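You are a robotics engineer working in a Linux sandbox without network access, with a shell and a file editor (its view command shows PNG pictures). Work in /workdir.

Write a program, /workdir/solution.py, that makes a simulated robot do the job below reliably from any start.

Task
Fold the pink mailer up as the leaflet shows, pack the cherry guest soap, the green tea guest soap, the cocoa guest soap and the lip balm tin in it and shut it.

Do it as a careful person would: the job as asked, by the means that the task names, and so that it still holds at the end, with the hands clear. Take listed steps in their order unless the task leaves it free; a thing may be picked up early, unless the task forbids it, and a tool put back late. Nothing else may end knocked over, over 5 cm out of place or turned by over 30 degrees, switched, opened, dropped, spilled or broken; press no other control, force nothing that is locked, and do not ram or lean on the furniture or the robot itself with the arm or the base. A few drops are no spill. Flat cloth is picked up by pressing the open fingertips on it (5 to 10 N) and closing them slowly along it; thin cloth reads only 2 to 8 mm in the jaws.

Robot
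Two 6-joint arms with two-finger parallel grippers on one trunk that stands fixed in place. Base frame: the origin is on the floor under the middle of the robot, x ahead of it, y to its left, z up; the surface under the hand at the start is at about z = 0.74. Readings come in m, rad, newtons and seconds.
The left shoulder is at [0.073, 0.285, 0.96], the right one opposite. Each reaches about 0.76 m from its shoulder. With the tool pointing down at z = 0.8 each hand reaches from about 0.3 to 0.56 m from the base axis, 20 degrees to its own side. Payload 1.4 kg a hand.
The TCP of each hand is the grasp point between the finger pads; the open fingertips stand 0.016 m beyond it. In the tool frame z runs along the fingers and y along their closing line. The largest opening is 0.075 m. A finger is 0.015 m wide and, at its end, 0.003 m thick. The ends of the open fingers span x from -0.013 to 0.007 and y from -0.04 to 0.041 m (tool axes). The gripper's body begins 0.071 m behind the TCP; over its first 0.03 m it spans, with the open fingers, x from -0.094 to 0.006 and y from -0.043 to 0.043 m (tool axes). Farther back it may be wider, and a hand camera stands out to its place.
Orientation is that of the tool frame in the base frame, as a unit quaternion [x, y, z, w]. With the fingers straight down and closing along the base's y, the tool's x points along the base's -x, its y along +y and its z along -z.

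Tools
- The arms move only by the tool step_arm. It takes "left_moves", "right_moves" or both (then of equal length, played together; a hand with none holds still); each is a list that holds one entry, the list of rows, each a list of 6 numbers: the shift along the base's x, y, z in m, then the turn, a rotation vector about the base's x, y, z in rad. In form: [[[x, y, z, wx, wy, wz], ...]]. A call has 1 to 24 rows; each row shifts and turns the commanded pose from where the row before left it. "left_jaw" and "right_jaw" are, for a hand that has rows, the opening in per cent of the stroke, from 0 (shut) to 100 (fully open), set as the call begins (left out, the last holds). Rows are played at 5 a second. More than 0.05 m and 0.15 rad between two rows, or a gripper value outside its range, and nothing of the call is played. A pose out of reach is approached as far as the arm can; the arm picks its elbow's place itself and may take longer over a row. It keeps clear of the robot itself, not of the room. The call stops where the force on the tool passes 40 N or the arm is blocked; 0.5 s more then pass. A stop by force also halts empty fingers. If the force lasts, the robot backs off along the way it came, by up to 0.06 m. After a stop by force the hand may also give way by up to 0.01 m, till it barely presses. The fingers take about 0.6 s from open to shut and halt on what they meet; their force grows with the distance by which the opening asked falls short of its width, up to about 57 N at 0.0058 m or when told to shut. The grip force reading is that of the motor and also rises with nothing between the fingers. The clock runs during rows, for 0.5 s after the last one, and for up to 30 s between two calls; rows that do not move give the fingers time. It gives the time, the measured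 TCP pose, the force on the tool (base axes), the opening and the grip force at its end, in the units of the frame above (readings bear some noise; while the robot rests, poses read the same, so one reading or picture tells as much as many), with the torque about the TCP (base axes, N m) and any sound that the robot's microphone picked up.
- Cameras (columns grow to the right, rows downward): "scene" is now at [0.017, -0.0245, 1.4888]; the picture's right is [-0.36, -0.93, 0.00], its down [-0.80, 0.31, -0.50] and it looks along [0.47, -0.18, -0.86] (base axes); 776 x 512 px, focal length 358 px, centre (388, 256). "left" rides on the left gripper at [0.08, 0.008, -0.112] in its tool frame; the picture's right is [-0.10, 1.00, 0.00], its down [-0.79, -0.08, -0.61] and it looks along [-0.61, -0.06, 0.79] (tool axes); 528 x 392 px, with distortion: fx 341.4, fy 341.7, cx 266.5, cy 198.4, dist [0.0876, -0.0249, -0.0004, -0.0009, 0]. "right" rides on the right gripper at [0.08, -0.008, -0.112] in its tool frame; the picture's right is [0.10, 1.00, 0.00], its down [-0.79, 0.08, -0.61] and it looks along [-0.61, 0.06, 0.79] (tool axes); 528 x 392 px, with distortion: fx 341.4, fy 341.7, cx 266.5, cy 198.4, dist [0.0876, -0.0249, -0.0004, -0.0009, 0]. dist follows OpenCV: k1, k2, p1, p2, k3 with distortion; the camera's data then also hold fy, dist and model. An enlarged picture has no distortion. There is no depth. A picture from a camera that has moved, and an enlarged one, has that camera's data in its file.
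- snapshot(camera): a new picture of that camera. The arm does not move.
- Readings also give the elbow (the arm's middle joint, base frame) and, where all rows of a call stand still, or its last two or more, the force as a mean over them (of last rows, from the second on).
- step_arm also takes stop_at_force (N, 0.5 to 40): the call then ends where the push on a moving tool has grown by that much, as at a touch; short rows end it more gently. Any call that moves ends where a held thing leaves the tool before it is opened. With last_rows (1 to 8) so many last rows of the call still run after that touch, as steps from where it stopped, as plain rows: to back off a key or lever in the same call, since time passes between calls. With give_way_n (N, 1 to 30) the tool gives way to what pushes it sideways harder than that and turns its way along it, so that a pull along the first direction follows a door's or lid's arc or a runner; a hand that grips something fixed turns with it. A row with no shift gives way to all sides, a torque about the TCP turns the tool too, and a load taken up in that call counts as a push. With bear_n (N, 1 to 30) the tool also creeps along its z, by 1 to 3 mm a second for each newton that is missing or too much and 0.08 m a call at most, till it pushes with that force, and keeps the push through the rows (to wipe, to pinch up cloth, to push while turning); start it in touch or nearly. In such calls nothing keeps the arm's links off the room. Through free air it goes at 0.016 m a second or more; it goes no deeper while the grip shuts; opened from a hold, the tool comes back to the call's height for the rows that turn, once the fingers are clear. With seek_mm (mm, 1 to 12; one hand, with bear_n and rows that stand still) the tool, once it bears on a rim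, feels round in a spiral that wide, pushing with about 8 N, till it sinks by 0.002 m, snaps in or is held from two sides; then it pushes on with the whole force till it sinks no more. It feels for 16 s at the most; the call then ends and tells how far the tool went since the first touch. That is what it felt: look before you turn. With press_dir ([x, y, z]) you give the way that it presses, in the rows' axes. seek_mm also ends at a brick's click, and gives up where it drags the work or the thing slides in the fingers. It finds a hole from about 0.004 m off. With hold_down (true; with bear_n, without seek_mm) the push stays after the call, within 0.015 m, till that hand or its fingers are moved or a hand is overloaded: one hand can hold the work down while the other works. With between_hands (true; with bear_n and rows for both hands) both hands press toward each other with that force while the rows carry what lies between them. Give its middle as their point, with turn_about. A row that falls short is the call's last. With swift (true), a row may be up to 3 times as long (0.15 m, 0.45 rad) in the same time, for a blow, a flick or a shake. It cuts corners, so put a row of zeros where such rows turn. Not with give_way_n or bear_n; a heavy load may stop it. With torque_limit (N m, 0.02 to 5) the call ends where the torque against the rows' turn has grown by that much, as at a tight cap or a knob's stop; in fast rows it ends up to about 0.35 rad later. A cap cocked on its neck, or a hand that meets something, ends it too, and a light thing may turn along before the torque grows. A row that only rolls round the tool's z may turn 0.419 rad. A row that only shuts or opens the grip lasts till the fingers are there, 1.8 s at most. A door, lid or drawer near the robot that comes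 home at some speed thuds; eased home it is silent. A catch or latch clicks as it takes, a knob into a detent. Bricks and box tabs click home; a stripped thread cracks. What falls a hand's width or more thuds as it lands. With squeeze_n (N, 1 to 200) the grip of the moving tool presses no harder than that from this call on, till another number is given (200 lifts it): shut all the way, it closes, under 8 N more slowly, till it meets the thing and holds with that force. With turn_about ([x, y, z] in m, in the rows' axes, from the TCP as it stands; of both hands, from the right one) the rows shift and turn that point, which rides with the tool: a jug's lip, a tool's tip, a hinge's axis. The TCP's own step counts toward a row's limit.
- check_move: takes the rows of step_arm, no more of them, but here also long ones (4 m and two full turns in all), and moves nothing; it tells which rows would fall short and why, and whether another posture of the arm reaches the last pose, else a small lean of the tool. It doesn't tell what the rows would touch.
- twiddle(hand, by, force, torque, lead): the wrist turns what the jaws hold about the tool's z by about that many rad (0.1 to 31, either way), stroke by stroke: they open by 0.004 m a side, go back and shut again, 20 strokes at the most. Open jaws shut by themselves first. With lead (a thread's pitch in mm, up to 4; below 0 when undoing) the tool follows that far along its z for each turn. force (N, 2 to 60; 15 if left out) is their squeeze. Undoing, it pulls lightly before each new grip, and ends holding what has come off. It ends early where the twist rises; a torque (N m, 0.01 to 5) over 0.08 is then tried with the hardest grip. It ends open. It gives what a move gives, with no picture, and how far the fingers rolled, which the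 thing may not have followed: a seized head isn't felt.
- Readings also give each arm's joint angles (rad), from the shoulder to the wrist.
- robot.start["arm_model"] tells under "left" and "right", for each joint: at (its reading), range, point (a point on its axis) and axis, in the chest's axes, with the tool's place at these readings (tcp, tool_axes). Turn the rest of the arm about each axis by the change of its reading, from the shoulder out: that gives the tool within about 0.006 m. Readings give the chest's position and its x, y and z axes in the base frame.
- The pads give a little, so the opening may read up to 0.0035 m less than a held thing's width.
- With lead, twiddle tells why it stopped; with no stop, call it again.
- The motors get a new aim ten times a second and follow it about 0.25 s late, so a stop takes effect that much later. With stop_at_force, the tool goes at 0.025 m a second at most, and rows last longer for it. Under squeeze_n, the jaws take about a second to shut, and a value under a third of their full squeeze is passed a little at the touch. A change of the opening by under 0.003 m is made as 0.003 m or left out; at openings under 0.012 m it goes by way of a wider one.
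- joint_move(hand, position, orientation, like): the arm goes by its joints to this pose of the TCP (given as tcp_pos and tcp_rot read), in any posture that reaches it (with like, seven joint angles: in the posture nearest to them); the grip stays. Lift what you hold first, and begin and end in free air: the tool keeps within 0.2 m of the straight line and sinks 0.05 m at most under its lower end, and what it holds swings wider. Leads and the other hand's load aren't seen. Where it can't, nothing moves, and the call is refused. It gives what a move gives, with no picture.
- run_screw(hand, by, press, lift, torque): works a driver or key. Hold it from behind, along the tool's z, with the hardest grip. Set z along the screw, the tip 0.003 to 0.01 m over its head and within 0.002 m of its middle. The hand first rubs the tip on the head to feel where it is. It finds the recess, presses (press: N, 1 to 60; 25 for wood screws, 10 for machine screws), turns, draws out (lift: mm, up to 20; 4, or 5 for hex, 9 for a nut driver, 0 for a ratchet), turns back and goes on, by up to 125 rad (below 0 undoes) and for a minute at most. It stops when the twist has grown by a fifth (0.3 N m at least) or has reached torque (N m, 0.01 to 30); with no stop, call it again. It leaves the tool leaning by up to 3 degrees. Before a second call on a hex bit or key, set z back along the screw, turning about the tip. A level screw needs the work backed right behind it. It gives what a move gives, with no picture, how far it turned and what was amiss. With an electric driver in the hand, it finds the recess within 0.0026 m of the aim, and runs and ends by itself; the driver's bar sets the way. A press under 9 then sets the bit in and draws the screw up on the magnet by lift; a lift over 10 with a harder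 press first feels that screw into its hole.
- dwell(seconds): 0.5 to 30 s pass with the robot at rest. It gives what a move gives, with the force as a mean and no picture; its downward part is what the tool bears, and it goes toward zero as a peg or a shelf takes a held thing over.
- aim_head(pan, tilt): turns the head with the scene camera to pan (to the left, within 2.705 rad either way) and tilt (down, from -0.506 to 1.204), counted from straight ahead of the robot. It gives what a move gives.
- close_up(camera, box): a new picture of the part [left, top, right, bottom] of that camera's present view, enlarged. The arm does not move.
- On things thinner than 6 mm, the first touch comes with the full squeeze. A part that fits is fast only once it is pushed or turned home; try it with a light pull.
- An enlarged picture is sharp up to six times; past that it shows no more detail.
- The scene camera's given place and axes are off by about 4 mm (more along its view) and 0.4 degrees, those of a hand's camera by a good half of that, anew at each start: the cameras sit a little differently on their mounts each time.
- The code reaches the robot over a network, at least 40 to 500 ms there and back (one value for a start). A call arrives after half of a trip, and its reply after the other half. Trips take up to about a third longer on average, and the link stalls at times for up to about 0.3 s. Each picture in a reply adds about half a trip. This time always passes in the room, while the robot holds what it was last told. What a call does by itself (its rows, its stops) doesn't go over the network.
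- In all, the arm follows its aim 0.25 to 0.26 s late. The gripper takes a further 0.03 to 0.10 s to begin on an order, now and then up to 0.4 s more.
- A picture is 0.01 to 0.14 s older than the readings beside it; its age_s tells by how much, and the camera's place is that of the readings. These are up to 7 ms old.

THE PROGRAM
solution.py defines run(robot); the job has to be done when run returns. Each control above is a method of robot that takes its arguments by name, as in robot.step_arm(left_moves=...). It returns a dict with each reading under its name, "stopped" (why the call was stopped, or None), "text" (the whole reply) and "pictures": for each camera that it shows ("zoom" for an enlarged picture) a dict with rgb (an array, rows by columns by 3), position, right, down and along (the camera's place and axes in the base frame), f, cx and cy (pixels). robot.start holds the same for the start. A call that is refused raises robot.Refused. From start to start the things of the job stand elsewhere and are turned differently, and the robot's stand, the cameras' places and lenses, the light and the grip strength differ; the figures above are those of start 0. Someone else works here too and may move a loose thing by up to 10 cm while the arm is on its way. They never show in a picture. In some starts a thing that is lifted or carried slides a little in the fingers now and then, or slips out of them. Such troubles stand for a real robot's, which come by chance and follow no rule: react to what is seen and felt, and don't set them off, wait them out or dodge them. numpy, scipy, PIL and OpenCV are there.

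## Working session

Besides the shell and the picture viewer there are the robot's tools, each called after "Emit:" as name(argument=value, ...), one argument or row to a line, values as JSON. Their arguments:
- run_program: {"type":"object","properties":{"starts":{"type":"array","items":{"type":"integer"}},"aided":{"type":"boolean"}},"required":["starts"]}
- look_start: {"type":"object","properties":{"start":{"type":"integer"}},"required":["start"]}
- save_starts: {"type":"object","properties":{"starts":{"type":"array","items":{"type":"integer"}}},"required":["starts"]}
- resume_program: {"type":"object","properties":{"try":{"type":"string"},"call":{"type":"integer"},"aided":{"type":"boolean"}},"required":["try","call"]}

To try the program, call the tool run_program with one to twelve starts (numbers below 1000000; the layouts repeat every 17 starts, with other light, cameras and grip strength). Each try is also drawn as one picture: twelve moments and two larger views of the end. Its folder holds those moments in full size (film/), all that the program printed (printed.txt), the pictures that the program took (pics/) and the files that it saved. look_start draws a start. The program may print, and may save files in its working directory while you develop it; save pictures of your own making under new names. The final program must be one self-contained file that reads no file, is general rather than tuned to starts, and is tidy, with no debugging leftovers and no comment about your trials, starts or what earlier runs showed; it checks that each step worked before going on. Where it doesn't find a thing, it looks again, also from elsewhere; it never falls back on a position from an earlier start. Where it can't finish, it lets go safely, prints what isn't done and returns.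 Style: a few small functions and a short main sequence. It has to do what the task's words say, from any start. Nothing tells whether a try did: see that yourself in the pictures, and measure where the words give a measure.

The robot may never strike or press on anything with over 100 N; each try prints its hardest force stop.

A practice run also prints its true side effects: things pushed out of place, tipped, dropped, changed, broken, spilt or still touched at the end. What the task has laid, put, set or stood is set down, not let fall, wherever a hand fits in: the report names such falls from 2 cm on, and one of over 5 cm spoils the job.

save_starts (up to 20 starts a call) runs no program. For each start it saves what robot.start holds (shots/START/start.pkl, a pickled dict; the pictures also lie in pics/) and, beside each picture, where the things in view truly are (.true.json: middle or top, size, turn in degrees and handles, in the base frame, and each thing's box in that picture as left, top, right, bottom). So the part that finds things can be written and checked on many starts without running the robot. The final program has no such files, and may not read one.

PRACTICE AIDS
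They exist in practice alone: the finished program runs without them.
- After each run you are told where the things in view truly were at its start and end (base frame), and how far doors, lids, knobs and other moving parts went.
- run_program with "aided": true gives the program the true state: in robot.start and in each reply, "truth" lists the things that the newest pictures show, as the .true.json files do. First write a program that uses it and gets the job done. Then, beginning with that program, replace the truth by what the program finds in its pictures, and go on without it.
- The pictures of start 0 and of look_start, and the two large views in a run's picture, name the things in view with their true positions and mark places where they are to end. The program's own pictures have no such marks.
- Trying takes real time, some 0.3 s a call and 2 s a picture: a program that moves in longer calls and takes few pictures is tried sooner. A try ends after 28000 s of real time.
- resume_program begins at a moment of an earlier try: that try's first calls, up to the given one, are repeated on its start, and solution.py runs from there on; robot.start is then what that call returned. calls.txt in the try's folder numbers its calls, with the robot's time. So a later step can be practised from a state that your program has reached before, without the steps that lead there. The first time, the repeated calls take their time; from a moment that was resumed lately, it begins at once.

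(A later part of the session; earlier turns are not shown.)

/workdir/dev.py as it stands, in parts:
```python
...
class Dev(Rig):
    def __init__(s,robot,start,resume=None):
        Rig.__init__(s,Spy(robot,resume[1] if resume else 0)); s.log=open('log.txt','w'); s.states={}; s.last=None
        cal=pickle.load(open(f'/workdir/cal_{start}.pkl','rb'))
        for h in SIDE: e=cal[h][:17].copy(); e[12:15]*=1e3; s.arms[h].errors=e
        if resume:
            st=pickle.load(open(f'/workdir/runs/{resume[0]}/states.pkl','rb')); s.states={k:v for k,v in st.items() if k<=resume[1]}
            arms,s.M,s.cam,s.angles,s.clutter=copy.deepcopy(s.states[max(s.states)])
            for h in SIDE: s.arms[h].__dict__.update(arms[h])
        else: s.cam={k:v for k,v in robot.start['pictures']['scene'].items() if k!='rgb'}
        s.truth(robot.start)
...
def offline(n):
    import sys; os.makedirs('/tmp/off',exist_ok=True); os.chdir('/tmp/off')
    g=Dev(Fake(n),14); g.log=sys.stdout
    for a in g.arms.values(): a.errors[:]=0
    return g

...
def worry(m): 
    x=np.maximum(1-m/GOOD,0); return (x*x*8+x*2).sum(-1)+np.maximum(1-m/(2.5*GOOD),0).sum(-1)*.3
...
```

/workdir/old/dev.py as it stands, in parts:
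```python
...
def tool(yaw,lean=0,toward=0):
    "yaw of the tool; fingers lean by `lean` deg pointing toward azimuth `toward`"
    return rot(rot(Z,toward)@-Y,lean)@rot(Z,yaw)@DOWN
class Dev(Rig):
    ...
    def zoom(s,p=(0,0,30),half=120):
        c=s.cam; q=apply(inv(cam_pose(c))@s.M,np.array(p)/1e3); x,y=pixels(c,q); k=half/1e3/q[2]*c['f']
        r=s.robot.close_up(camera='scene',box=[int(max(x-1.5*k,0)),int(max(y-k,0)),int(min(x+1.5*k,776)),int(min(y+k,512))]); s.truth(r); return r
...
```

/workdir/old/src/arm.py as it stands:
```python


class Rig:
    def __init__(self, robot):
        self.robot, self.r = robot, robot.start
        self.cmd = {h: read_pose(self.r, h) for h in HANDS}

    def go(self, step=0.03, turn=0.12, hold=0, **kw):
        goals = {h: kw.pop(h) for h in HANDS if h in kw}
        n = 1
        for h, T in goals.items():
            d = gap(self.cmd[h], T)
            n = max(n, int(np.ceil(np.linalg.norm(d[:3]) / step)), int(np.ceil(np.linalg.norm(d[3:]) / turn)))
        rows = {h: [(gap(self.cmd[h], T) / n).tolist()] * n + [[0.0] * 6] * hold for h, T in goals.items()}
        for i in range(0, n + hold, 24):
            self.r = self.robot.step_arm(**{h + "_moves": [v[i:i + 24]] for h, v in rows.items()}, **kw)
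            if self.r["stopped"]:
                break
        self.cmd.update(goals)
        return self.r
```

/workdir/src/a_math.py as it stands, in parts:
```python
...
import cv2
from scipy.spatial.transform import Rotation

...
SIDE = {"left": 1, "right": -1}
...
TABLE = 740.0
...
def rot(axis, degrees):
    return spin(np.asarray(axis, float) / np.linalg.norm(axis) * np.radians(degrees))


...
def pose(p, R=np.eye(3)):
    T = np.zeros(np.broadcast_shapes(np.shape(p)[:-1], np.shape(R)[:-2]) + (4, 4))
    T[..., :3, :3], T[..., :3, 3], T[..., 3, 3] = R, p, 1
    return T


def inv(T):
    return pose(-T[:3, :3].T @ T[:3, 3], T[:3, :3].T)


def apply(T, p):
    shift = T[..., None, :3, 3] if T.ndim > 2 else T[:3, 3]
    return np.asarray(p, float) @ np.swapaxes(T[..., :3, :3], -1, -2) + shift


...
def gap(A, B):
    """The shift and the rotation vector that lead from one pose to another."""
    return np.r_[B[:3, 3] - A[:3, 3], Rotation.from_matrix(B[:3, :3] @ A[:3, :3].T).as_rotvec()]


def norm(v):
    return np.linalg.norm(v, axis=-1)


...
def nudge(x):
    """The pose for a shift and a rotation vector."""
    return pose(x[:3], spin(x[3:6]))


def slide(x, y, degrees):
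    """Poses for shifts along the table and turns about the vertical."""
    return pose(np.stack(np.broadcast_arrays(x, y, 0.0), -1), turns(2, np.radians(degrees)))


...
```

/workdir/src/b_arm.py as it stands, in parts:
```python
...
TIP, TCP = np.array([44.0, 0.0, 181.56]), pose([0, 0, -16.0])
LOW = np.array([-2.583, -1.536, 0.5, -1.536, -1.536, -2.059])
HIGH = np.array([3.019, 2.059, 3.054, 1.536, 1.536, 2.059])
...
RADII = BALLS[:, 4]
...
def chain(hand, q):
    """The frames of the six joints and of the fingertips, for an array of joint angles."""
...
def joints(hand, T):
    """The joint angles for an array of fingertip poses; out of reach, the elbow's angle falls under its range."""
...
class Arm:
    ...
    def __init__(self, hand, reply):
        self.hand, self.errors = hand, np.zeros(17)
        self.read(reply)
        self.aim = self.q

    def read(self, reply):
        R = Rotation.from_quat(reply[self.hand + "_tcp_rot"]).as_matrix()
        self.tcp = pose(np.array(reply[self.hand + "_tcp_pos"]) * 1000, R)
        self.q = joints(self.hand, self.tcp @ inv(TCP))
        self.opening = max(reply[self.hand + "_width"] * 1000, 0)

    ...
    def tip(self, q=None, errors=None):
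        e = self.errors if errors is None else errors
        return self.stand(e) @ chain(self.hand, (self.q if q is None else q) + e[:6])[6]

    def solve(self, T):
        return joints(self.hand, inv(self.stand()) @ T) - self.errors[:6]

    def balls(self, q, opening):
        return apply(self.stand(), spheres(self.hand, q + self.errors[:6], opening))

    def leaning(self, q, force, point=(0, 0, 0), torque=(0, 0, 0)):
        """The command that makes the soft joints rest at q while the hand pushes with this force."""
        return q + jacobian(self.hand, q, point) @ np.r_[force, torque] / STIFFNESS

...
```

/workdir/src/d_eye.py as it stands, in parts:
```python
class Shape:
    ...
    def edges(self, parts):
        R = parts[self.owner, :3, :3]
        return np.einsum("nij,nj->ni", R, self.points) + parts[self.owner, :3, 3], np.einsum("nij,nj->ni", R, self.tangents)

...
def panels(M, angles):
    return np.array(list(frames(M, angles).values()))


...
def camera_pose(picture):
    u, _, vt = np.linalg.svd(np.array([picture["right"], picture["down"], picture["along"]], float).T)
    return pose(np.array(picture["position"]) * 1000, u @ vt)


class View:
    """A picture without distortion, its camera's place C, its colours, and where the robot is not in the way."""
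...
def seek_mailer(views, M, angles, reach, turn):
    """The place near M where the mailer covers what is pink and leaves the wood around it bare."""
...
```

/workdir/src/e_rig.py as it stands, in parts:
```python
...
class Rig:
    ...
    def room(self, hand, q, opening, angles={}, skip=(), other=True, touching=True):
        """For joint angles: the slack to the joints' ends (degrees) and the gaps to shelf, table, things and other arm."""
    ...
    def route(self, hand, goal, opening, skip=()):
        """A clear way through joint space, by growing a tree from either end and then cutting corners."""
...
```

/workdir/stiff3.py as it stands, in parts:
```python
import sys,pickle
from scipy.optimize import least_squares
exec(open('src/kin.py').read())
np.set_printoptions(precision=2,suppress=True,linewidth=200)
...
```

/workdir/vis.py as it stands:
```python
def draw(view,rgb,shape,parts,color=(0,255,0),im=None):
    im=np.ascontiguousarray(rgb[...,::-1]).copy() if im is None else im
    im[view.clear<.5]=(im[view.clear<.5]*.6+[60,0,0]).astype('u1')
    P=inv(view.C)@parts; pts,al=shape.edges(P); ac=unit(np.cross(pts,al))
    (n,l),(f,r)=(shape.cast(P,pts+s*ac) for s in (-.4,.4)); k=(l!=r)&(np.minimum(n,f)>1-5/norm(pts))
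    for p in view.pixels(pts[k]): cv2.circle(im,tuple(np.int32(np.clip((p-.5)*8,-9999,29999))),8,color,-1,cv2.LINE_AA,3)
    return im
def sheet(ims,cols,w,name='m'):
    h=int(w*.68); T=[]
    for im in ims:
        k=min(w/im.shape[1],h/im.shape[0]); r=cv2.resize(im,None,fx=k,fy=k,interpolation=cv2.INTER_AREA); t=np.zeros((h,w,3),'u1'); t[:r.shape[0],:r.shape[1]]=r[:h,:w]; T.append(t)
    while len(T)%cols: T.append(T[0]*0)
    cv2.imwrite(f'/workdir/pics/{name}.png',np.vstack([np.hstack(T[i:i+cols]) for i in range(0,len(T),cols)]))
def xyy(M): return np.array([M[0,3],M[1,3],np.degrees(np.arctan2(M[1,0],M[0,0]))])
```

View /workdir/pics/m.png

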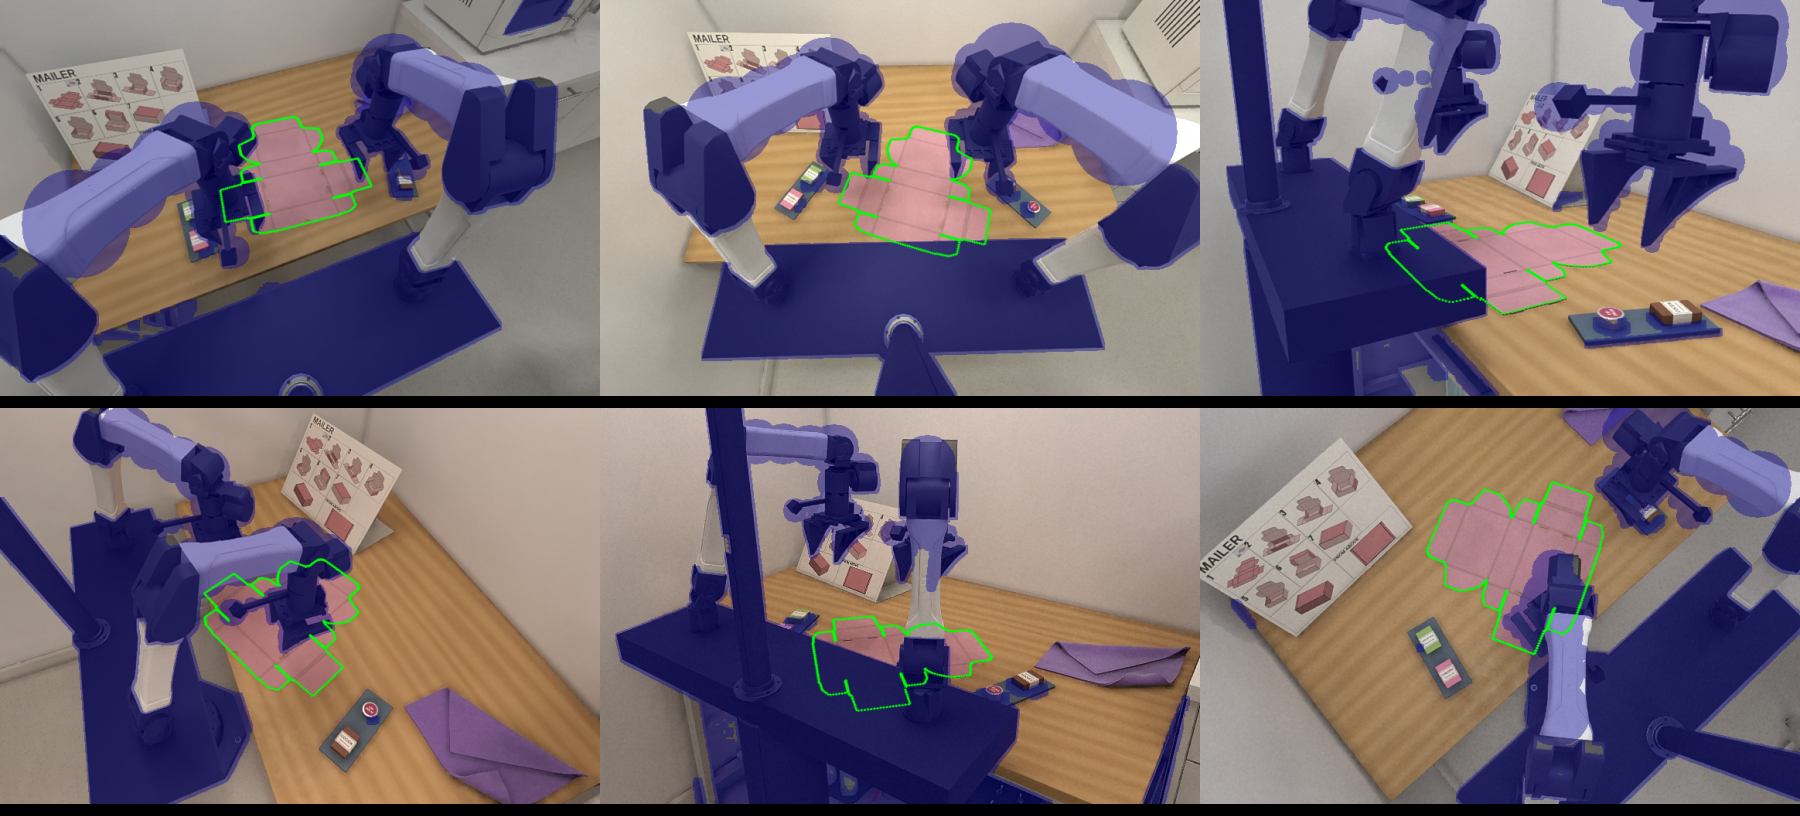

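```bash
cd /workdir && df -h . | tail -1 && mkdir -p old/exp && cp -r src dev.py old/exp/ && python3 - <<'E'
s=open('src/b_arm.py').read()
s=s.replace('''        self.read(reply)
        self.aim = self.q
''','''        self.read(reply)
        self.aim = self.q
        self.mount = TCP @ inv(self.tcp) @ camera_pose(reply["pictures"][hand])
''')
s=s.replace('''    def solve(self, T):''','''    def camera(self, q=None, errors=None):
        return self.tip(q, errors) @ self.mount @ nudge((self.errors if errors is None else errors)[6:12])

    def solve(self, T):''')
s=s.replace('''    def leaning(self''','''    def body(self):
        """Spheres (rows of centre and radius) around the whole arm as it stands."""
        frames = chain(self.hand, self.q)
        upper = np.linspace(frames[1][:3, 3], frames[2][:3, 3], 7)
        return np.r_[np.c_[self.balls(self.q, self.opening), RADII], np.c_[upper, np.full(7, 45)]]

    def leaning(self''')
open('src/b_arm.py','w').write(s)
E
cat > src/f_sight.py <<'E'


# Spread of an arm's errors: six joint offsets, the camera's mount, the shift and the tilt of the arm's foot.
ERRORS = np.array([0.02, 0.01, 0.015, 0.045, 0.045, 0.045, 2.5, 2.5, 2.5, 0.004, 0.004, 0.004, 9, 9, 6, 0.008, 0.008])


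def look(rig, camera, margin=50):
    """A new view: all that a hand's camera sees, or the part of the scene camera's picture around the mailer."""
    first = rig.robot.start["pictures"][camera]
    size = np.array(first["rgb"].shape[1::-1])
    low, high = np.zeros(2), size
    if camera == "scene" and margin:
        points = apply(inv(rig.scene), MAILER.edges(panels(rig.M, rig.angles))[0])
        pixels, rim = points[:, :2] / points[:, 2:] * first["f"] + [first["cx"], first["cy"]], margin * first["f"] / points[:, 2].mean()
        low, high = np.clip(pixels.min(0) - rim, 0, size - 80), np.clip(pixels.max(0) + rim, 80, size)
    reply = rig.robot.close_up(camera=camera, box=[int(k) for k in (*low, *high)])
    for arm in rig.arms.values():
        arm.read(reply)
    C = rig.scene if camera == "scene" else rig.arms[camera].camera()
    return View(reply["pictures"]["zoom"], C, np.concatenate([arm.body() for arm in rig.arms.values()]))


def place_camera(view, M, spread):
    """Where a camera truly is, from its view of the flat mailer at M; with the covariance, or None if the view is poor."""
    near = seek_mailer([view], M, {}, 50, 10)[0]
    x, covariance, count, share = fit(MAILER, [view], [view.pink], lambda x: panels(view.C @ inv(view.C @ nudge(x)) @ near, {}),
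                                      spread, (24, 16, 10, 6, 3, 2, 2))
    if count > 70 and share > 0.55:
        return inv(near) @ view.C @ nudge(x), covariance


def viewpoints(rig, hand, count):
    """Joint angles, as unlike each other as can be, from which the hand's camera sees the flat mailer."""
    arm, axes = rig.arms[hand], ANY_WAY @ rig.arms[hand].mount[:3, 2]
    ways, axes = ANY_WAY[axes[:, 2] < -0.65], axes[axes[:, 2] < -0.65]
    targets = apply(rig.M, [(0, 0, 0), (80, 0, 0), (20, 70 * SIDE[hand], 0)])
    q = arm.solve(pose(targets[:, None] - 350 * axes - ways @ arm.mount[:3, 3], ways)).reshape(-1, 6)
    q = q[((q > LOW + 0.25) & (q < HIGH - 0.25)).all(1)]
    q = q[(rig.room(hand, q, 75, touching=False) > [0, 45, 90, 80, 60]).all(1) & (arm.balls(q, 75)[..., 0].max(1) < 560)]
    chosen = [arm.q]
    for _ in range(count):
        chosen.append(q[norm((q[:, None] - chosen) * [1, 1, 1, 1, 1.3, 0.7]).min(1).argmax()])
    order = [chosen.pop(0)]
    while chosen:
        order.append(chosen.pop(abs(np.array(chosen) - order[-1]).max(1).argmin()))
    return order[1:]


def fit_errors(rig, sights):
    """Sets the arms' errors and the mailer's place so that they explain where the hands' cameras were found."""
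    def misfit(x):
        M, errors, out = rig.M @ slide(*x[34:]), dict(zip(SIDE, x[:34].reshape(2, 17) * ERRORS)), [x[:34], x[34:] / 50]
        for hand, q, found, covariance in sights:
            weight = np.linalg.cholesky(np.linalg.inv(covariance + np.diag([0.7] * 3 + [0.0012] * 3) ** 2)).T
            out.append(weight @ gap(np.eye(4), inv(M @ found) @ rig.arms[hand].camera(q, errors[hand])))
        return np.concatenate(out)

    x = np.r_[np.concatenate([arm.errors / ERRORS for arm in rig.arms.values()]), 0, 0, 0]
    result = least_squares(misfit, x, loss="soft_l1", f_scale=3, max_nfev=12, ftol=1e-3)
    rig.M = rig.M @ slide(*result.x[34:])
    for arm, errors in zip(rig.arms.values(), result.x[:34].reshape(2, 17)):
        arm.errors = errors * ERRORS
    return np.sqrt(np.mean(result.fun[37:] ** 2))
E
python3 - <<'E'
s=open('/workdir/src/a_math.py').read()
s=s.replace("from scipy.spatial","from scipy.optimize import least_squares\nfrom scipy.spatial"); open('/workdir/src/a_math.py','w').write(s)
E
cat > solution.py <<'E'
exec(open('/workdir/dev.py').read())
class Rec:
    def __init__(s,r): s.r,s.start,s.Refused,s.pics=r,r.start,r.Refused,[]
    def __getattr__(s,k):
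        def f(**kw):
            r=getattr(s.r,k)(**kw); s.last=r
            if k=='close_up': s.pics.append((kw['camera'],dict(r)))
            return r
        return f
def run(robot):
    t0=time.time(); log=open('log.txt','w'); P=lambda *a:print(f'{time.time()%10000:.0f}',*a,file=log,flush=True)
    R=Rec(robot); g=Rig(R); p=robot.start['pictures']['scene']; g.scene=camera_pose(p)
    v=View(p,g.scene,np.concatenate([a.body() for a in g.arms.values()]))
    g.M,sc=seek_mailer([v],pose([400,-50,TABLE]),{},200,60); P('start',sc)
    def fly(h,q,jaw=None):
        way=g.route(h,q,75); a=g.arms[h]; c0=g.reply['clock']
        for w in way: ok=g.go(h,w,step=90,turn=.3,swift=True,rest=1,jaw=jaw)
        P('  fly',h,len(way),ok,f"{g.reply['clock']-c0:.1f}s",np.degrees(a.q-a.aim),g.reply['stopped'])
    pk=lambda h:joints(h,pose([300,380*SIDE[h],930],tool(20*SIDE[h])))
    fly('right',pk('right')); sights=[]
    for h in SIDE:
        for q in viewpoints(g,h,9):
            fly(h,q); v=look(g,h); s=place_camera(v,g.M,[20]*3+[.07]*3)
            if s: sights.append((h,g.arms[h].q,*s)); P(h,fit_errors(g,sights))
            else: P(h,'poor')
        fly(h,pk(h))
    look(g,'scene'); look(g,'scene',0)
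    for t in R.last['truth']+robot.start['truth']:
        if ('soap' in t['name'] or 'tin' in t['name']) and 'goal' not in t['name'] and t['name'] not in vars(R):
            vars(R)[t['name']]=1; c=np.array(t['centre'])*1e3; h='left' if c[1]>g.M[1,3] else 'right'; a=g.arms[h]
            Rs=np.array([rot(Z,t['yaw']+y)@rot(Y,-25)@tool(f) for y in (90,-90) for f in (0,180)]); q=a.solve(pose(c+[0,0,90],Rs))
            fly(h,q[worry(g.room(h,q,75)).argmin()]); look(g,h)
    pickle.dump((robot.start,R.pics,sights,g.M,{h:a.errors for h,a in g.arms.items()}),open('rec.pkl','wb')); P('end',g.reply['clock'],time.time()-t0)
E
cat > t.py <<'E'
exec(open('/workdir/dev.py').read()); exec(open('/workdir/vis.py').read())
for n in (0,3,7,12):
    g=offline(n); t0=time.time()
    for h in SIDE: g.arms[h].q=g.arms[h].aim=joints(h,pose([300,380*SIDE[h],930],tool(20*SIDE[h])))
    for h in SIDE: q=np.array(viewpoints(g,h,9)); print(n,h,np.degrees(q.min(0)),np.degrees(q.max(0)),time.time()-t0)
E
python3 t.py
```

```text
/dev/vda        252G  2.2G   79G   3% /
0 left [ 26.5  24.4  44.3 -36.5 -47.3 -98.5] [ 70.8  63.3 135.9  69.9  59.9 103.3] 0.04376554489135742
0 right [ -21.2   -7.9   63.8  -13.4  -68.1 -103.5] [ 45.7  46.4 160.7  71.9  58.4 100.2] 0.14019775390625
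3 left [  25.7   17.6   44.3   -9.8  -49.8 -103.4] [ 74.9  55.5 129.6  72.7  56.7  97.1] 0.02172684669494629
3 right [ -21.5   -9.    72.9   -4.3  -67.7 -102.3] [ 49.7  51.3 154.4  73.3  58.4 102.2] 0.09248542785644531
7 left [  7.1   1.5  60.3 -12.5 -58.5 -99.5] [ 73.   51.  149.   72.3  49.9 100.4] 0.14534783363342285
7 right [  -8.   -18.9   71.3   11.5  -69.9 -102. ] [ 65.2  36.7 145.5  73.3  41.6 101.6] 0.21221446990966797
12 left [ -3.1  -6.2  65.3 -15.2 -68.9 -98.8] [ 75.9  45.7 159.6  73.2  59.5 100.7] 0.06443047523498535
12 right [   1.5    1.3   67.5   -5.5  -68.3 -101.4] [ 82.6  43.4 150.1  72.5  49.4 103.6] 0.12806296348571777
```

Emit:
run_program(
  starts=[0,12,4,1],
  aided=true,
)

```text
start 0: the program crashed; ended at 3 s after 3 calls; force stops 0; side effects: none; picture: runs/119_start0/film.png
truly, at the start (base frame, m): pink mailer middle [0.461, -0.183, 0.741], turned -96.0 degrees; cherry guest soap middle [0.39, 0.135, 0.757], turned -88.0 degrees; pink mailer inside top [0.465, -0.183, 0.743], turned -96.0 degrees; green tea guest soap middle [0.489, 0.139, 0.757], turned -88.0 degrees; cocoa guest soap middle [0.352, -0.506, 0.757], turned -110.0 degrees; lip balm tin middle [0.446, -0.54, 0.757], turned -110.0 degrees; pink mailer right front ear middle [0.354, -0.301, 0.741], turned to -0.0 degrees (shut 90.0, open 0.0); pink mailer left front ear middle [0.38, -0.045, 0.741], turned to -0.0 degrees (shut 90.0, open 0.0); pink mailer right wall top middle [0.444, -0.352, 0.741], turned to 0.0 degrees (shut 90.0, open 0.0); pink mailer right outer wall middle [0.448, -0.317, 0.741], turned to 0.0 degrees (shut 90.0, open 0.0); pink mailer right inner wall middle [0.441, -0.386, 0.741], turned to 0.0 degrees (shut 90.0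, open 0.0); pink mailer front wall middle [0.366, -0.173, 0.741], turned to 0.0 degrees (shut 90.0, open 0.0); order board middle [0.439, 0.137, 0.744], turned -88.0 degrees; pink mailer left wall top middle [0.478, -0.014, 0.741], turned to 0.0 degrees (shut 90.0, open 0.0); pink mailer left inner wall middle [0.481, 0.021, 0.741], turned to 0.0 degrees (shut 90.0, open 0.0); sample board middle [0.399, -0.523, 0.744], turned -110.0 degrees
truly, at the end (base frame, m): pink mailer middle [0.461, -0.183, 0.741], turned -96.0 degrees; cherry guest soap middle [0.39, 0.135, 0.757], turned -88.0 degrees; pink mailer inside top [0.465, -0.183, 0.743], turned -96.0 degrees; green tea guest soap middle [0.489, 0.139, 0.757], turned -88.0 degrees; cocoa guest soap middle [0.352, -0.506, 0.757], turned -110.0 degrees; lip balm tin middle [0.446, -0.54, 0.757], turned -110.0 degrees; pink mailer left front ear middle [0.38, -0.045, 0.741], turned to -0.0 degrees (shut 90.0, open 0.0); pink mailer left outer wall middle [0.474, -0.048, 0.741], turned to 0.0 degrees (shut 90.0, open 0.0); pink mailer left wall top middle [0.478, -0.014, 0.741], turned to 0.0 degrees (shut 90.0, open 0.0); pink mailer left inner wall middle [0.481, 0.021, 0.741], turned to 0.0 degrees (shut 90.0, open 0.0); pink mailer front wall middle [0.366, -0.173, 0.741], turned to 0.0 degrees (shut 90.0, open 0.0); order board middle [0.439, 0.137, 0.744], turned -88.0 degrees; pink mailer left back ear middle [0.567, -0.064, 0.741], turned to 0.0 degrees (shut 90.0, open 0.0); pink mailer right front ear middle [0.354, -0.301, 0.741], turned to -0.0 degrees (shut 90.0, open 0.0); pink mailer right inner wall middle [0.441, -0.386, 0.741], turned to 0.0 degrees (shut 90.0, open 0.0); pink mailer right wall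 top middle [0.444, -0.352, 0.741], turned to 0.0 degrees (shut 90.0, open 0.0)
truly, parts that move: pink mailer right front ear turns from 90 (shut) to 0 (open) degrees: -0 at the start, -0 to -0 on the way, -0 at the end; pink mailer left front ear turns from 90 (shut) to 0 (open) degrees: -0 at the start, -0 to -0 on the way, -0 at the end; pink mailer right wall top turns from 90 (shut) to 0 (open) degrees: 0 at the start, 0 to 0 on the way, 0 at the end; pink mailer right outer wall turns from 90 (shut) to 0 (open) degrees: 0 at the start, 0 to 0 on the way, 0 at the end; pink mailer right inner wall turns from 90 (shut) to 0 (open) degrees: 0 at the start, 0 to 0 on the way, 0 at the end; pink mailer front wall turns from 90 (shut) to 0 (open) degrees: 0 at the start, 0 to 0 on the way, 0 at the end; pink mailer left wall top turns from 90 (shut) to 0 (open) degrees: 0 at the start, 0 to 0 on the way, 0 at the end; pink mailer left inner wall turns from 90 (shut) to 0 (open) degrees: 0 at the start, 0 to 0 on the way, 0 at the end
Traceback (most recent call last):
  File "solution.py", line 23, in run
    fly(h,q); v=look(g,h); s=place_camera(v,g.M,[20]*3+[.07]*3)
                ~~~~^^^^^
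  File "/workdir/src/f_sight.py", line 18, in look
    arm.read(reply)
    ~~~~~~~~^^^^^^^
  File "/workdir/src/b_arm.py", line 97, in read
    R = Rotation.from_quat(reply[self.hand + "_tcp_rot"]).as_matrix()
                           ~~~~~^^^^^^^^^^^^^^^^^^^^^^^^
KeyError: 'left_tcp_rot'

start 12: the program crashed; ended at 5 s after 3 calls; force stops 0; side effects: none; picture: runs/119_start12/film.png
truly, at the start (base frame, m): pink mailer middle [0.326, 0.039, 0.741], turned -133.0 degrees; cherry guest soap middle [0.286, 0.295, 0.757], turned -73.0 degrees; pink mailer inside top [0.329, 0.037, 0.743], turned -133.0 degrees; green tea guest soap middle [0.381, 0.325, 0.757], turned -73.0 degrees; cocoa guest soap middle [0.426, -0.349, 0.757], turned 67.0 degrees; lip balm tin middle [0.334, -0.31, 0.757], turned 67.0 degrees; pink mailer right back ear middle [0.308, -0.119, 0.741], turned to 0.0 degrees (shut 90.0, open 0.0); pink mailer right lid wing middle [0.388, -0.175, 0.741], turned to 0.0 degrees (shut 90.0, open 0.0); pink mailer front wall middle [0.256, 0.104, 0.741], turned to 0.0 degrees (shut 90.0, open 0.0); pink mailer right outer wall middle [0.235, -0.06, 0.741], turned to 0.0 degrees (shut 90.0, open 0.0); pink mailer left front ear middle [0.344, 0.198, 0.741], turned to -0.0 degrees (shut 90.0, open 0.0); pink mailer left outer wall middle [0.418, 0.139, 0.741], turned to 0.0 degrees (shut 90.0, open 0.0); pink mailer back wall middle [0.397, -0.025, 0.741], turned to -0.0 degrees (shut 90.0, open 0.0); pink mailer left wall top middle [0.441, 0.164, 0.741], turned to 0.0 degrees (shut 90.0, open 0.0); pink mailer lid middle [0.466, -0.089, 0.741], turned to 0.0 degrees (shut 90.0, open 0.0); pink mailer left inner wall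 middle [0.465, 0.19, 0.741], turned to 0.0 degrees (shut 90.0, open 0.0)
truly, at the end (base frame, m): pink mailer middle [0.326, 0.039, 0.741], turned -133.0 degrees; cherry guest soap middle [0.286, 0.295, 0.757], turned -73.0 degrees; pink mailer inside top [0.329, 0.037, 0.743], turned -133.0 degrees; green tea guest soap middle [0.381, 0.325, 0.757], turned -73.0 degrees; cocoa guest soap middle [0.426, -0.349, 0.757], turned 67.0 degrees; lip balm tin middle [0.334, -0.31, 0.757], turned 67.0 degrees; pink mailer left front ear middle [0.344, 0.198, 0.741], turned to -0.0 degrees (shut 90.0, open 0.0); pink mailer front wall middle [0.256, 0.104, 0.741], turned to 0.0 degrees (shut 90.0, open 0.0); pink mailer left outer wall middle [0.418, 0.139, 0.741], turned to 0.0 degrees (shut 90.0, open 0.0); order board middle [0.334, 0.31, 0.744], turned -73.0 degrees; pink mailer left wall top middle [0.441, 0.164, 0.741], turned to 0.0 degrees (shut 90.0, open 0.0); pink mailer left inner wall middle [0.465, 0.19, 0.741], turned to 0.0 degrees (shut 90.0, open 0.0); sample board middle [0.38, -0.33, 0.744], turned 67.0 degrees; pink mailer left back ear middle [0.483, 0.07, 0.741], turned to 0.0 degrees (shut 90.0, open 0.0); pink mailer back wall middle [0.397, -0.025, 0.741], turned to -0.0 degrees (shut 90.0, open 0.0); pink mailer right outer wall middle [0.235, -0.06, 0.741], turned to 0.0 degrees (shut 90.0, open 0.0)
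truly, parts that move: pink mailer right back ear turns from 90 (shut) to 0 (open) degrees: 0 at the start, 0 to 0 on the way, 0 at the end; pink mailer right lid wing turns from 90 (shut) to 0 (open) degrees: 0 at the start, 0 to 0 on the way, 0 at the end; pink mailer front wall turns from 90 (shut) to 0 (open) degrees: 0 at the start, 0 to 0 on the way, 0 at the end; pink mailer right outer wall turns from 90 (shut) to 0 (open) degrees: 0 at the start, 0 to 0 on the way, 0 at the end; pink mailer left front ear turns from 90 (shut) to 0 (open) degrees: -0 at the start, -0 to -0 on the way, -0 at the end; pink mailer left outer wall turns from 90 (shut) to 0 (open) degrees: 0 at the start, 0 to 0 on the way, 0 at the end; pink mailer back wall turns from 90 (shut) to 0 (open) degrees: -0 at the start, -0 to -0 on the way, -0 at the end; pink mailer left wall top turns from 90 (shut) to 0 (open) degrees: 0 at the start, 0 to 0 on the way, 0 at the end
Traceback (most recent call last):
  File "solution.py", line 23, in run
    fly(h,q); v=look(g,h); s=place_camera(v,g.M,[20]*3+[.07]*3)
                ~~~~^^^^^
  File "/workdir/src/f_sight.py", line 18, in look
    arm.read(reply)
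    ~~~~~~~~^^^^^^^
  File "/workdir/src/b_arm.py", line 97, in read
    R = Rotation.from_quat(reply[self.hand + "_tcp_rot"]).as_matrix()
                           ~~~~~^^^^^^^^^^^^^^^^^^^^^^^^
KeyError: 'left_tcp_rot'

start 4: the program crashed; ended at 5 s after 5 calls; force stops 0; side effects: none; picture: runs/119_start4/film.png
truly, at the start (base frame, m): pink mailer middle [0.362, -0.065, 0.741], turned -116.0 degrees; cherry guest soap middle [0.425, 0.294, 0.757], turned 129.0 degrees; pink mailer inside top [0.366, -0.066, 0.743], turned -116.0 degrees; green tea guest soap middle [0.348, 0.23, 0.757], turned 129.0 degrees; cocoa guest soap middle [0.361, -0.372, 0.757], turned 97.0 degrees; lip balm tin middle [0.262, -0.385, 0.757], turned 97.0 degrees; pink mailer right outer wall middle [0.303, -0.186, 0.741], turned to 0.0 degrees (shut 90.0, open 0.0); pink mailer right wall top middle [0.288, -0.217, 0.741], turned to 0.0 degrees (shut 90.0, open 0.0); pink mailer left front ear middle [0.334, 0.092, 0.741], turned to -0.0 degrees (shut 90.0, open 0.0); pink mailer right front ear middle [0.222, -0.139, 0.741], turned to -0.0 degrees (shut 90.0, open 0.0); pink mailer right inner wall middle [0.273, -0.248, 0.741], turned to 0.0 degrees (shut 90.0, open 0.0); pink mailer front wall middle [0.277, -0.023, 0.741], turned to 0.0 degrees (shut 90.0, open 0.0); pink mailer right back ear middle [0.391, -0.221, 0.741], turned to 0.0 degrees (shut 90.0, open 0.0); pink mailer left outer wall middle [0.422, 0.057, 0.741], turned to 0.0 degrees (shut 90.0, open 0.0); pink mailer left wall top middle [0.437, 0.088, 0.741], turned to 0.0 degrees (shut 90.0, open 0.0); pink mailer back wall middle [0.449, -0.106, 0.741], turned to -0.0 degrees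 (shut 90.0, open 0.0)
truly, at the end (base frame, m): pink mailer middle [0.362, -0.065, 0.741], turned -116.0 degrees; cherry guest soap middle [0.425, 0.294, 0.757], turned 129.0 degrees; pink mailer inside top [0.366, -0.066, 0.743], turned -116.0 degrees; green tea guest soap middle [0.348, 0.23, 0.757], turned 129.0 degrees; cocoa guest soap middle [0.361, -0.372, 0.757], turned 97.0 degrees; lip balm tin middle [0.262, -0.385, 0.757], turned 97.0 degrees; pink mailer left front ear middle [0.334, 0.092, 0.741], turned to -0.0 degrees (shut 90.0, open 0.0); pink mailer left wall top middle [0.437, 0.088, 0.741], turned to 0.0 degrees (shut 90.0, open 0.0); pink mailer left inner wall middle [0.452, 0.119, 0.741], turned to 0.0 degrees (shut 90.0, open 0.0); pink mailer left outer wall middle [0.422, 0.057, 0.741], turned to 0.0 degrees (shut 90.0, open 0.0); order board middle [0.386, 0.262, 0.744], turned 129.0 degrees; sample board middle [0.311, -0.378, 0.744], turned 97.0 degrees; pink mailer front wall middle [0.277, -0.023, 0.741], turned to 0.0 degrees (shut 90.0, open 0.0); pink mailer left back ear middle [0.503, 0.01, 0.741], turned to 0.0 degrees (shut 90.0, open 0.0); pink mailer right inner wall middle [0.273, -0.248, 0.741], turned to 0.0 degrees (shut 90.0, open 0.0); pink mailer right wall top middle [0.288, -0.217, 0.741], turned to 0.0 degrees (shut 90.0, open 0.0)
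truly, parts that move: pink mailer right outer wall turns from 90 (shut) to 0 (open) degrees: 0 at the start, 0 to 0 on the way, 0 at the end; pink mailer right wall top turns from 90 (shut) to 0 (open) degrees: 0 at the start, 0 to 0 on the way, 0 at the end; pink mailer left front ear turns from 90 (shut) to 0 (open) degrees: -0 at the start, -0 to -0 on the way, -0 at the end; pink mailer right front ear turns from 90 (shut) to 0 (open) degrees: -0 at the start, -0 to -0 on the way, -0 at the end; pink mailer right inner wall turns from 90 (shut) to 0 (open) degrees: 0 at the start, 0 to 0 on the way, 0 at the end; pink mailer front wall turns from 90 (shut) to 0 (open) degrees: 0 at the start, 0 to 0 on the way, 0 at the end; pink mailer right back ear turns from 90 (shut) to 0 (open) degrees: 0 at the start, 0 to 0 on the way, 0 at the end; pink mailer left outer wall turns from 90 (shut) to 0 (open) degrees: 0 at the start, 0 to 0 on the way, 0 at the end
Traceback (most recent call last):
  File "solution.py", line 23, in run
    fly(h,q); v=look(g,h); s=place_camera(v,g.M,[20]*3+[.07]*3)
                ~~~~^^^^^
  File "/workdir/src/f_sight.py", line 18, in look
    arm.read(reply)
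    ~~~~~~~~^^^^^^^
  File "/workdir/src/b_arm.py", line 97, in read
    R = Rotation.from_quat(reply[self.hand + "_tcp_rot"]).as_matrix()
                           ~~~~~^^^^^^^^^^^^^^^^^^^^^^^^
KeyError: 'left_tcp_rot'

start 1: the program crashed; ended at 4 s after 3 calls; force stops 0; side effects: none; picture: runs/119_start1/film.png
truly, at the start (base frame, m): pink mailer middle [0.461, 0.047, 0.741], turned -68.0 degrees; cherry guest soap middle [0.43, 0.373, 0.757], turned -103.0 degrees; pink mailer inside top [0.465, 0.048, 0.743], turned -68.0 degrees; green tea guest soap middle [0.527, 0.349, 0.757], turned -103.0 degrees; cocoa guest soap middle [0.421, -0.3, 0.757], turned -90.0 degrees; lip balm tin middle [0.521, -0.3, 0.757], turned -90.0 degrees; pink mailer left inner wall middle [0.384, 0.236, 0.741], turned to 0.0 degrees (shut 90.0, open 0.0); pink mailer left wall top middle [0.397, 0.204, 0.741], turned to 0.0 degrees (shut 90.0, open 0.0); pink mailer left outer wall middle [0.41, 0.172, 0.741], turned to 0.0 degrees (shut 90.0, open 0.0); pink mailer front wall middle [0.373, 0.011, 0.741], turned to 0.0 degrees (shut 90.0, open 0.0); pink mailer right front ear middle [0.422, -0.108, 0.741], turned to -0.0 degrees (shut 90.0, open 0.0); pink mailer left front ear middle [0.325, 0.131, 0.741], turned to -0.0 degrees (shut 90.0, open 0.0); pink mailer left back ear middle [0.5, 0.201, 0.741], turned to 0.0 degrees (shut 90.0, open 0.0); order board middle [0.479, 0.361, 0.744], turned -103.0 degrees; pink mailer right outer wall middle [0.512, -0.078, 0.741], turned to 0.0 degrees (shut 90.0, open 0.0); pink mailer right wall top middle [0.525, -0.111, 0.741], turned to 0.0 degrees (shut 90.0, open 0.0)
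truly, at the end (base frame, m): pink mailer middle [0.461, 0.047, 0.741], turned -68.0 degrees; cherry guest soap middle [0.43, 0.373, 0.757], turned -103.0 degrees; pink mailer inside top [0.465, 0.048, 0.743], turned -68.0 degrees; green tea guest soap middle [0.527, 0.349, 0.757], turned -103.0 degrees; cocoa guest soap middle [0.421, -0.3, 0.757], turned -90.0 degrees; lip balm tin middle [0.521, -0.3, 0.757], turned -90.0 degrees; pink mailer left front ear middle [0.325, 0.131, 0.741], turned to -0.0 degrees (shut 90.0, open 0.0); pink mailer left wall top middle [0.397, 0.204, 0.741], turned to 0.0 degrees (shut 90.0, open 0.0); pink mailer left outer wall middle [0.41, 0.172, 0.741], turned to 0.0 degrees (shut 90.0, open 0.0); pink mailer left inner wall middle [0.384, 0.236, 0.741], turned to 0.0 degrees (shut 90.0, open 0.0); pink mailer front wall middle [0.373, 0.011, 0.741], turned to 0.0 degrees (shut 90.0, open 0.0); pink mailer left back ear middle [0.5, 0.201, 0.741], turned to 0.0 degrees (shut 90.0, open 0.0); sample board middle [0.471, -0.3, 0.744], turned -90.0 degrees; pink mailer back wall middle [0.55, 0.083, 0.741], turned to -0.0 degrees (shut 90.0, open 0.0); order board middle [0.479, 0.361, 0.744], turned -103.0 degrees; pink mailer left lid wing middle [0.595, 0.225, 0.741], turned to 0.0 degrees (shut 90.0, open 0.0)
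truly, parts that move: pink mailer left inner wall turns from 90 (shut) to 0 (open) degrees: 0 at the start, 0 to 0 on the way, 0 at the end; pink mailer left wall top turns from 90 (shut) to 0 (open) degrees: 0 at the start, 0 to 0 on the way, 0 at the end; pink mailer left outer wall turns from 90 (shut) to 0 (open) degrees: 0 at the start, 0 to 0 on the way, 0 at the end; pink mailer front wall turns from 90 (shut) to 0 (open) degrees: 0 at the start, 0 to 0 on the way, 0 at the end; pink mailer right front ear turns from 90 (shut) to 0 (open) degrees: -0 at the start, -0 to -0 on the way, -0 at the end; pink mailer left front ear turns from 90 (shut) to 0 (open) degrees: -0 at the start, -0 to -0 on the way, -0 at the end; pink mailer left back ear turns from 90 (shut) to 0 (open) degrees: 0 at the start, 0 to 0 on the way, 0 at the end; pink mailer right outer wall turns from 90 (shut) to 0 (open) degrees: 0 at the start, 0 to 0 on the way, 0 at the end
Traceback (most recent call last):
  File "solution.py", line 23, in run
    fly(h,q); v=look(g,h); s=place_camera(v,g.M,[20]*3+[.07]*3)
                ~~~~^^^^^
  File "/workdir/src/f_sight.py", line 18, in look
    arm.read(reply)
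    ~~~~~~~~^^^^^^^
  File "/workdir/src/b_arm.py", line 97, in read
    R = Rotation.from_quat(reply[self.hand + "_tcp_rot"]).as_matrix()
                           ~~~~~^^^^^^^^^^^^^^^^^^^^^^^^
KeyError: 'left_tcp_rot'
```

```bash
cd /workdir; for d in $(ls -d runs/* | tail -4); do echo $d; head -1 $d/log.txt; tail -1 $d/log.txt; done; cat $d/log.txt | cut -c1-110
```

```text
runs/119_start0
6641 start 447.9873046875
6644   fly left 1 True 1.6s [-0.1 -2.   2.9 -1.1  0.7  0.3] None
runs/119_start1
6641 start 438.05859375
6644   fly left 1 True 1.7s [ 0.7  0.8 -1.2  0.5  0.9  0.2] None
runs/119_start12
6641 start 266.4609375
6645   fly left 1 True 2.1s [-0.5  0.5 -0.8  0.7 -0.7  0.1] None
runs/119_start4
6641 start 578.67578125
6646   fly left 2 True 2.5s [ 0.1 -1.1  0.4  0.1  0.5  0.2] None
6641 start 578.67578125
6643   fly right 2 True 2.5s [ 0.5  0.5 -0.1 -0.3  0.7  0.7] None
6646   fly left 2 True 2.5s [ 0.1 -1.1  0.4  0.1  0.5  0.2] None
```

```bash
cd /workdir && python3 - <<'E'
s=open('src/f_sight.py').read()
old=s[s.index('    reply = rig.robot.close_up'):s.index('def place_camera')]
new='''    picture, C = rig.robot.close_up(camera=camera, box=[int(k) for k in (*low, *high)])["pictures"]["zoom"], rig.scene
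    if camera != "scene":
        arm = rig.arms[camera]
        arm.q = joints(camera, camera_pose(picture) @ inv(arm.mount))
        C = arm.camera()
    return View(picture, C, np.concatenate([arm.body() for arm in rig.arms.values()]))


'''
open('src/f_sight.py','w').write(s.replace(old,new))
s=open('solution.py').read()
s=s.replace("s.pics.append((kw['camera'],dict(r)))","s.pics.append((kw['camera'],dict(r),{h:(a.q,a.opening) for h,a in s.g.arms.items()}))").replace("g=Rig(R);","g=R.g=Rig(R);")
s=s.replace("R.last['truth']+","R.last.get('truth',[])+")
open('solution.py','w').write(s)
E
python3 - <<'E'
exec(open('/workdir/dev.py').read()); exec(open('/workdir/vis.py').read())
import json
for n in (0,12,4,1):
    g=offline(n); f=sorted(glob.glob(f'/workdir/runs/119_start{n}/pics/*zoom.png'))[0]; p=json.load(open(f[:-3]+'json')); p['rgb']=cv2.imread(f)[...,::-1]; print(p['rgb'].shape,p['f'],p['cx'],p['cy'],p['age_s'])
    a=g.arms['left']; a.q=joints('left',camera_pose(p)@inv(a.mount)); t0=time.time(); v=View(p,a.camera(),np.concatenate([a.body() for a in g.arms.values()]))
    s=place_camera(v,g.M,[20]*3+[.07]*3); print(s and np.sqrt(np.diag(s[1]))*[1,1,1,57,57,57]*10, time.time()-t0, s and fit_errors(g,[('left',a.q,*s)]), time.time()-t0)
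E
```

```text
(393, 528, 3) 351.2 265.8 198.3 0.023
[22.9 13.5 12.5  1.7  3.   1.3] 0.0589756965637207 0.018581951297473254 0.13413119316101074
(393, 528, 3) 351.2 265.8 198.3 0.024
[37.2 34.7 26.6  4.6  5.8  4.6] 0.04921126365661621 0.057249503072142494 0.124786376953125
(393, 528, 3) 351.2 265.8 198.3 0.024
[15.1 10.2 10.2  1.3  2.   0.7] 0.0552670955657959 0.020533327819847808 0.11782598495483398
(393, 528, 3) 351.2 265.8 198.3 0.049
[15.5 10.6  8.3  1.5  2.1  1. ] 0.0625765323638916 0.05022127364292348 0.15547966957092285
```

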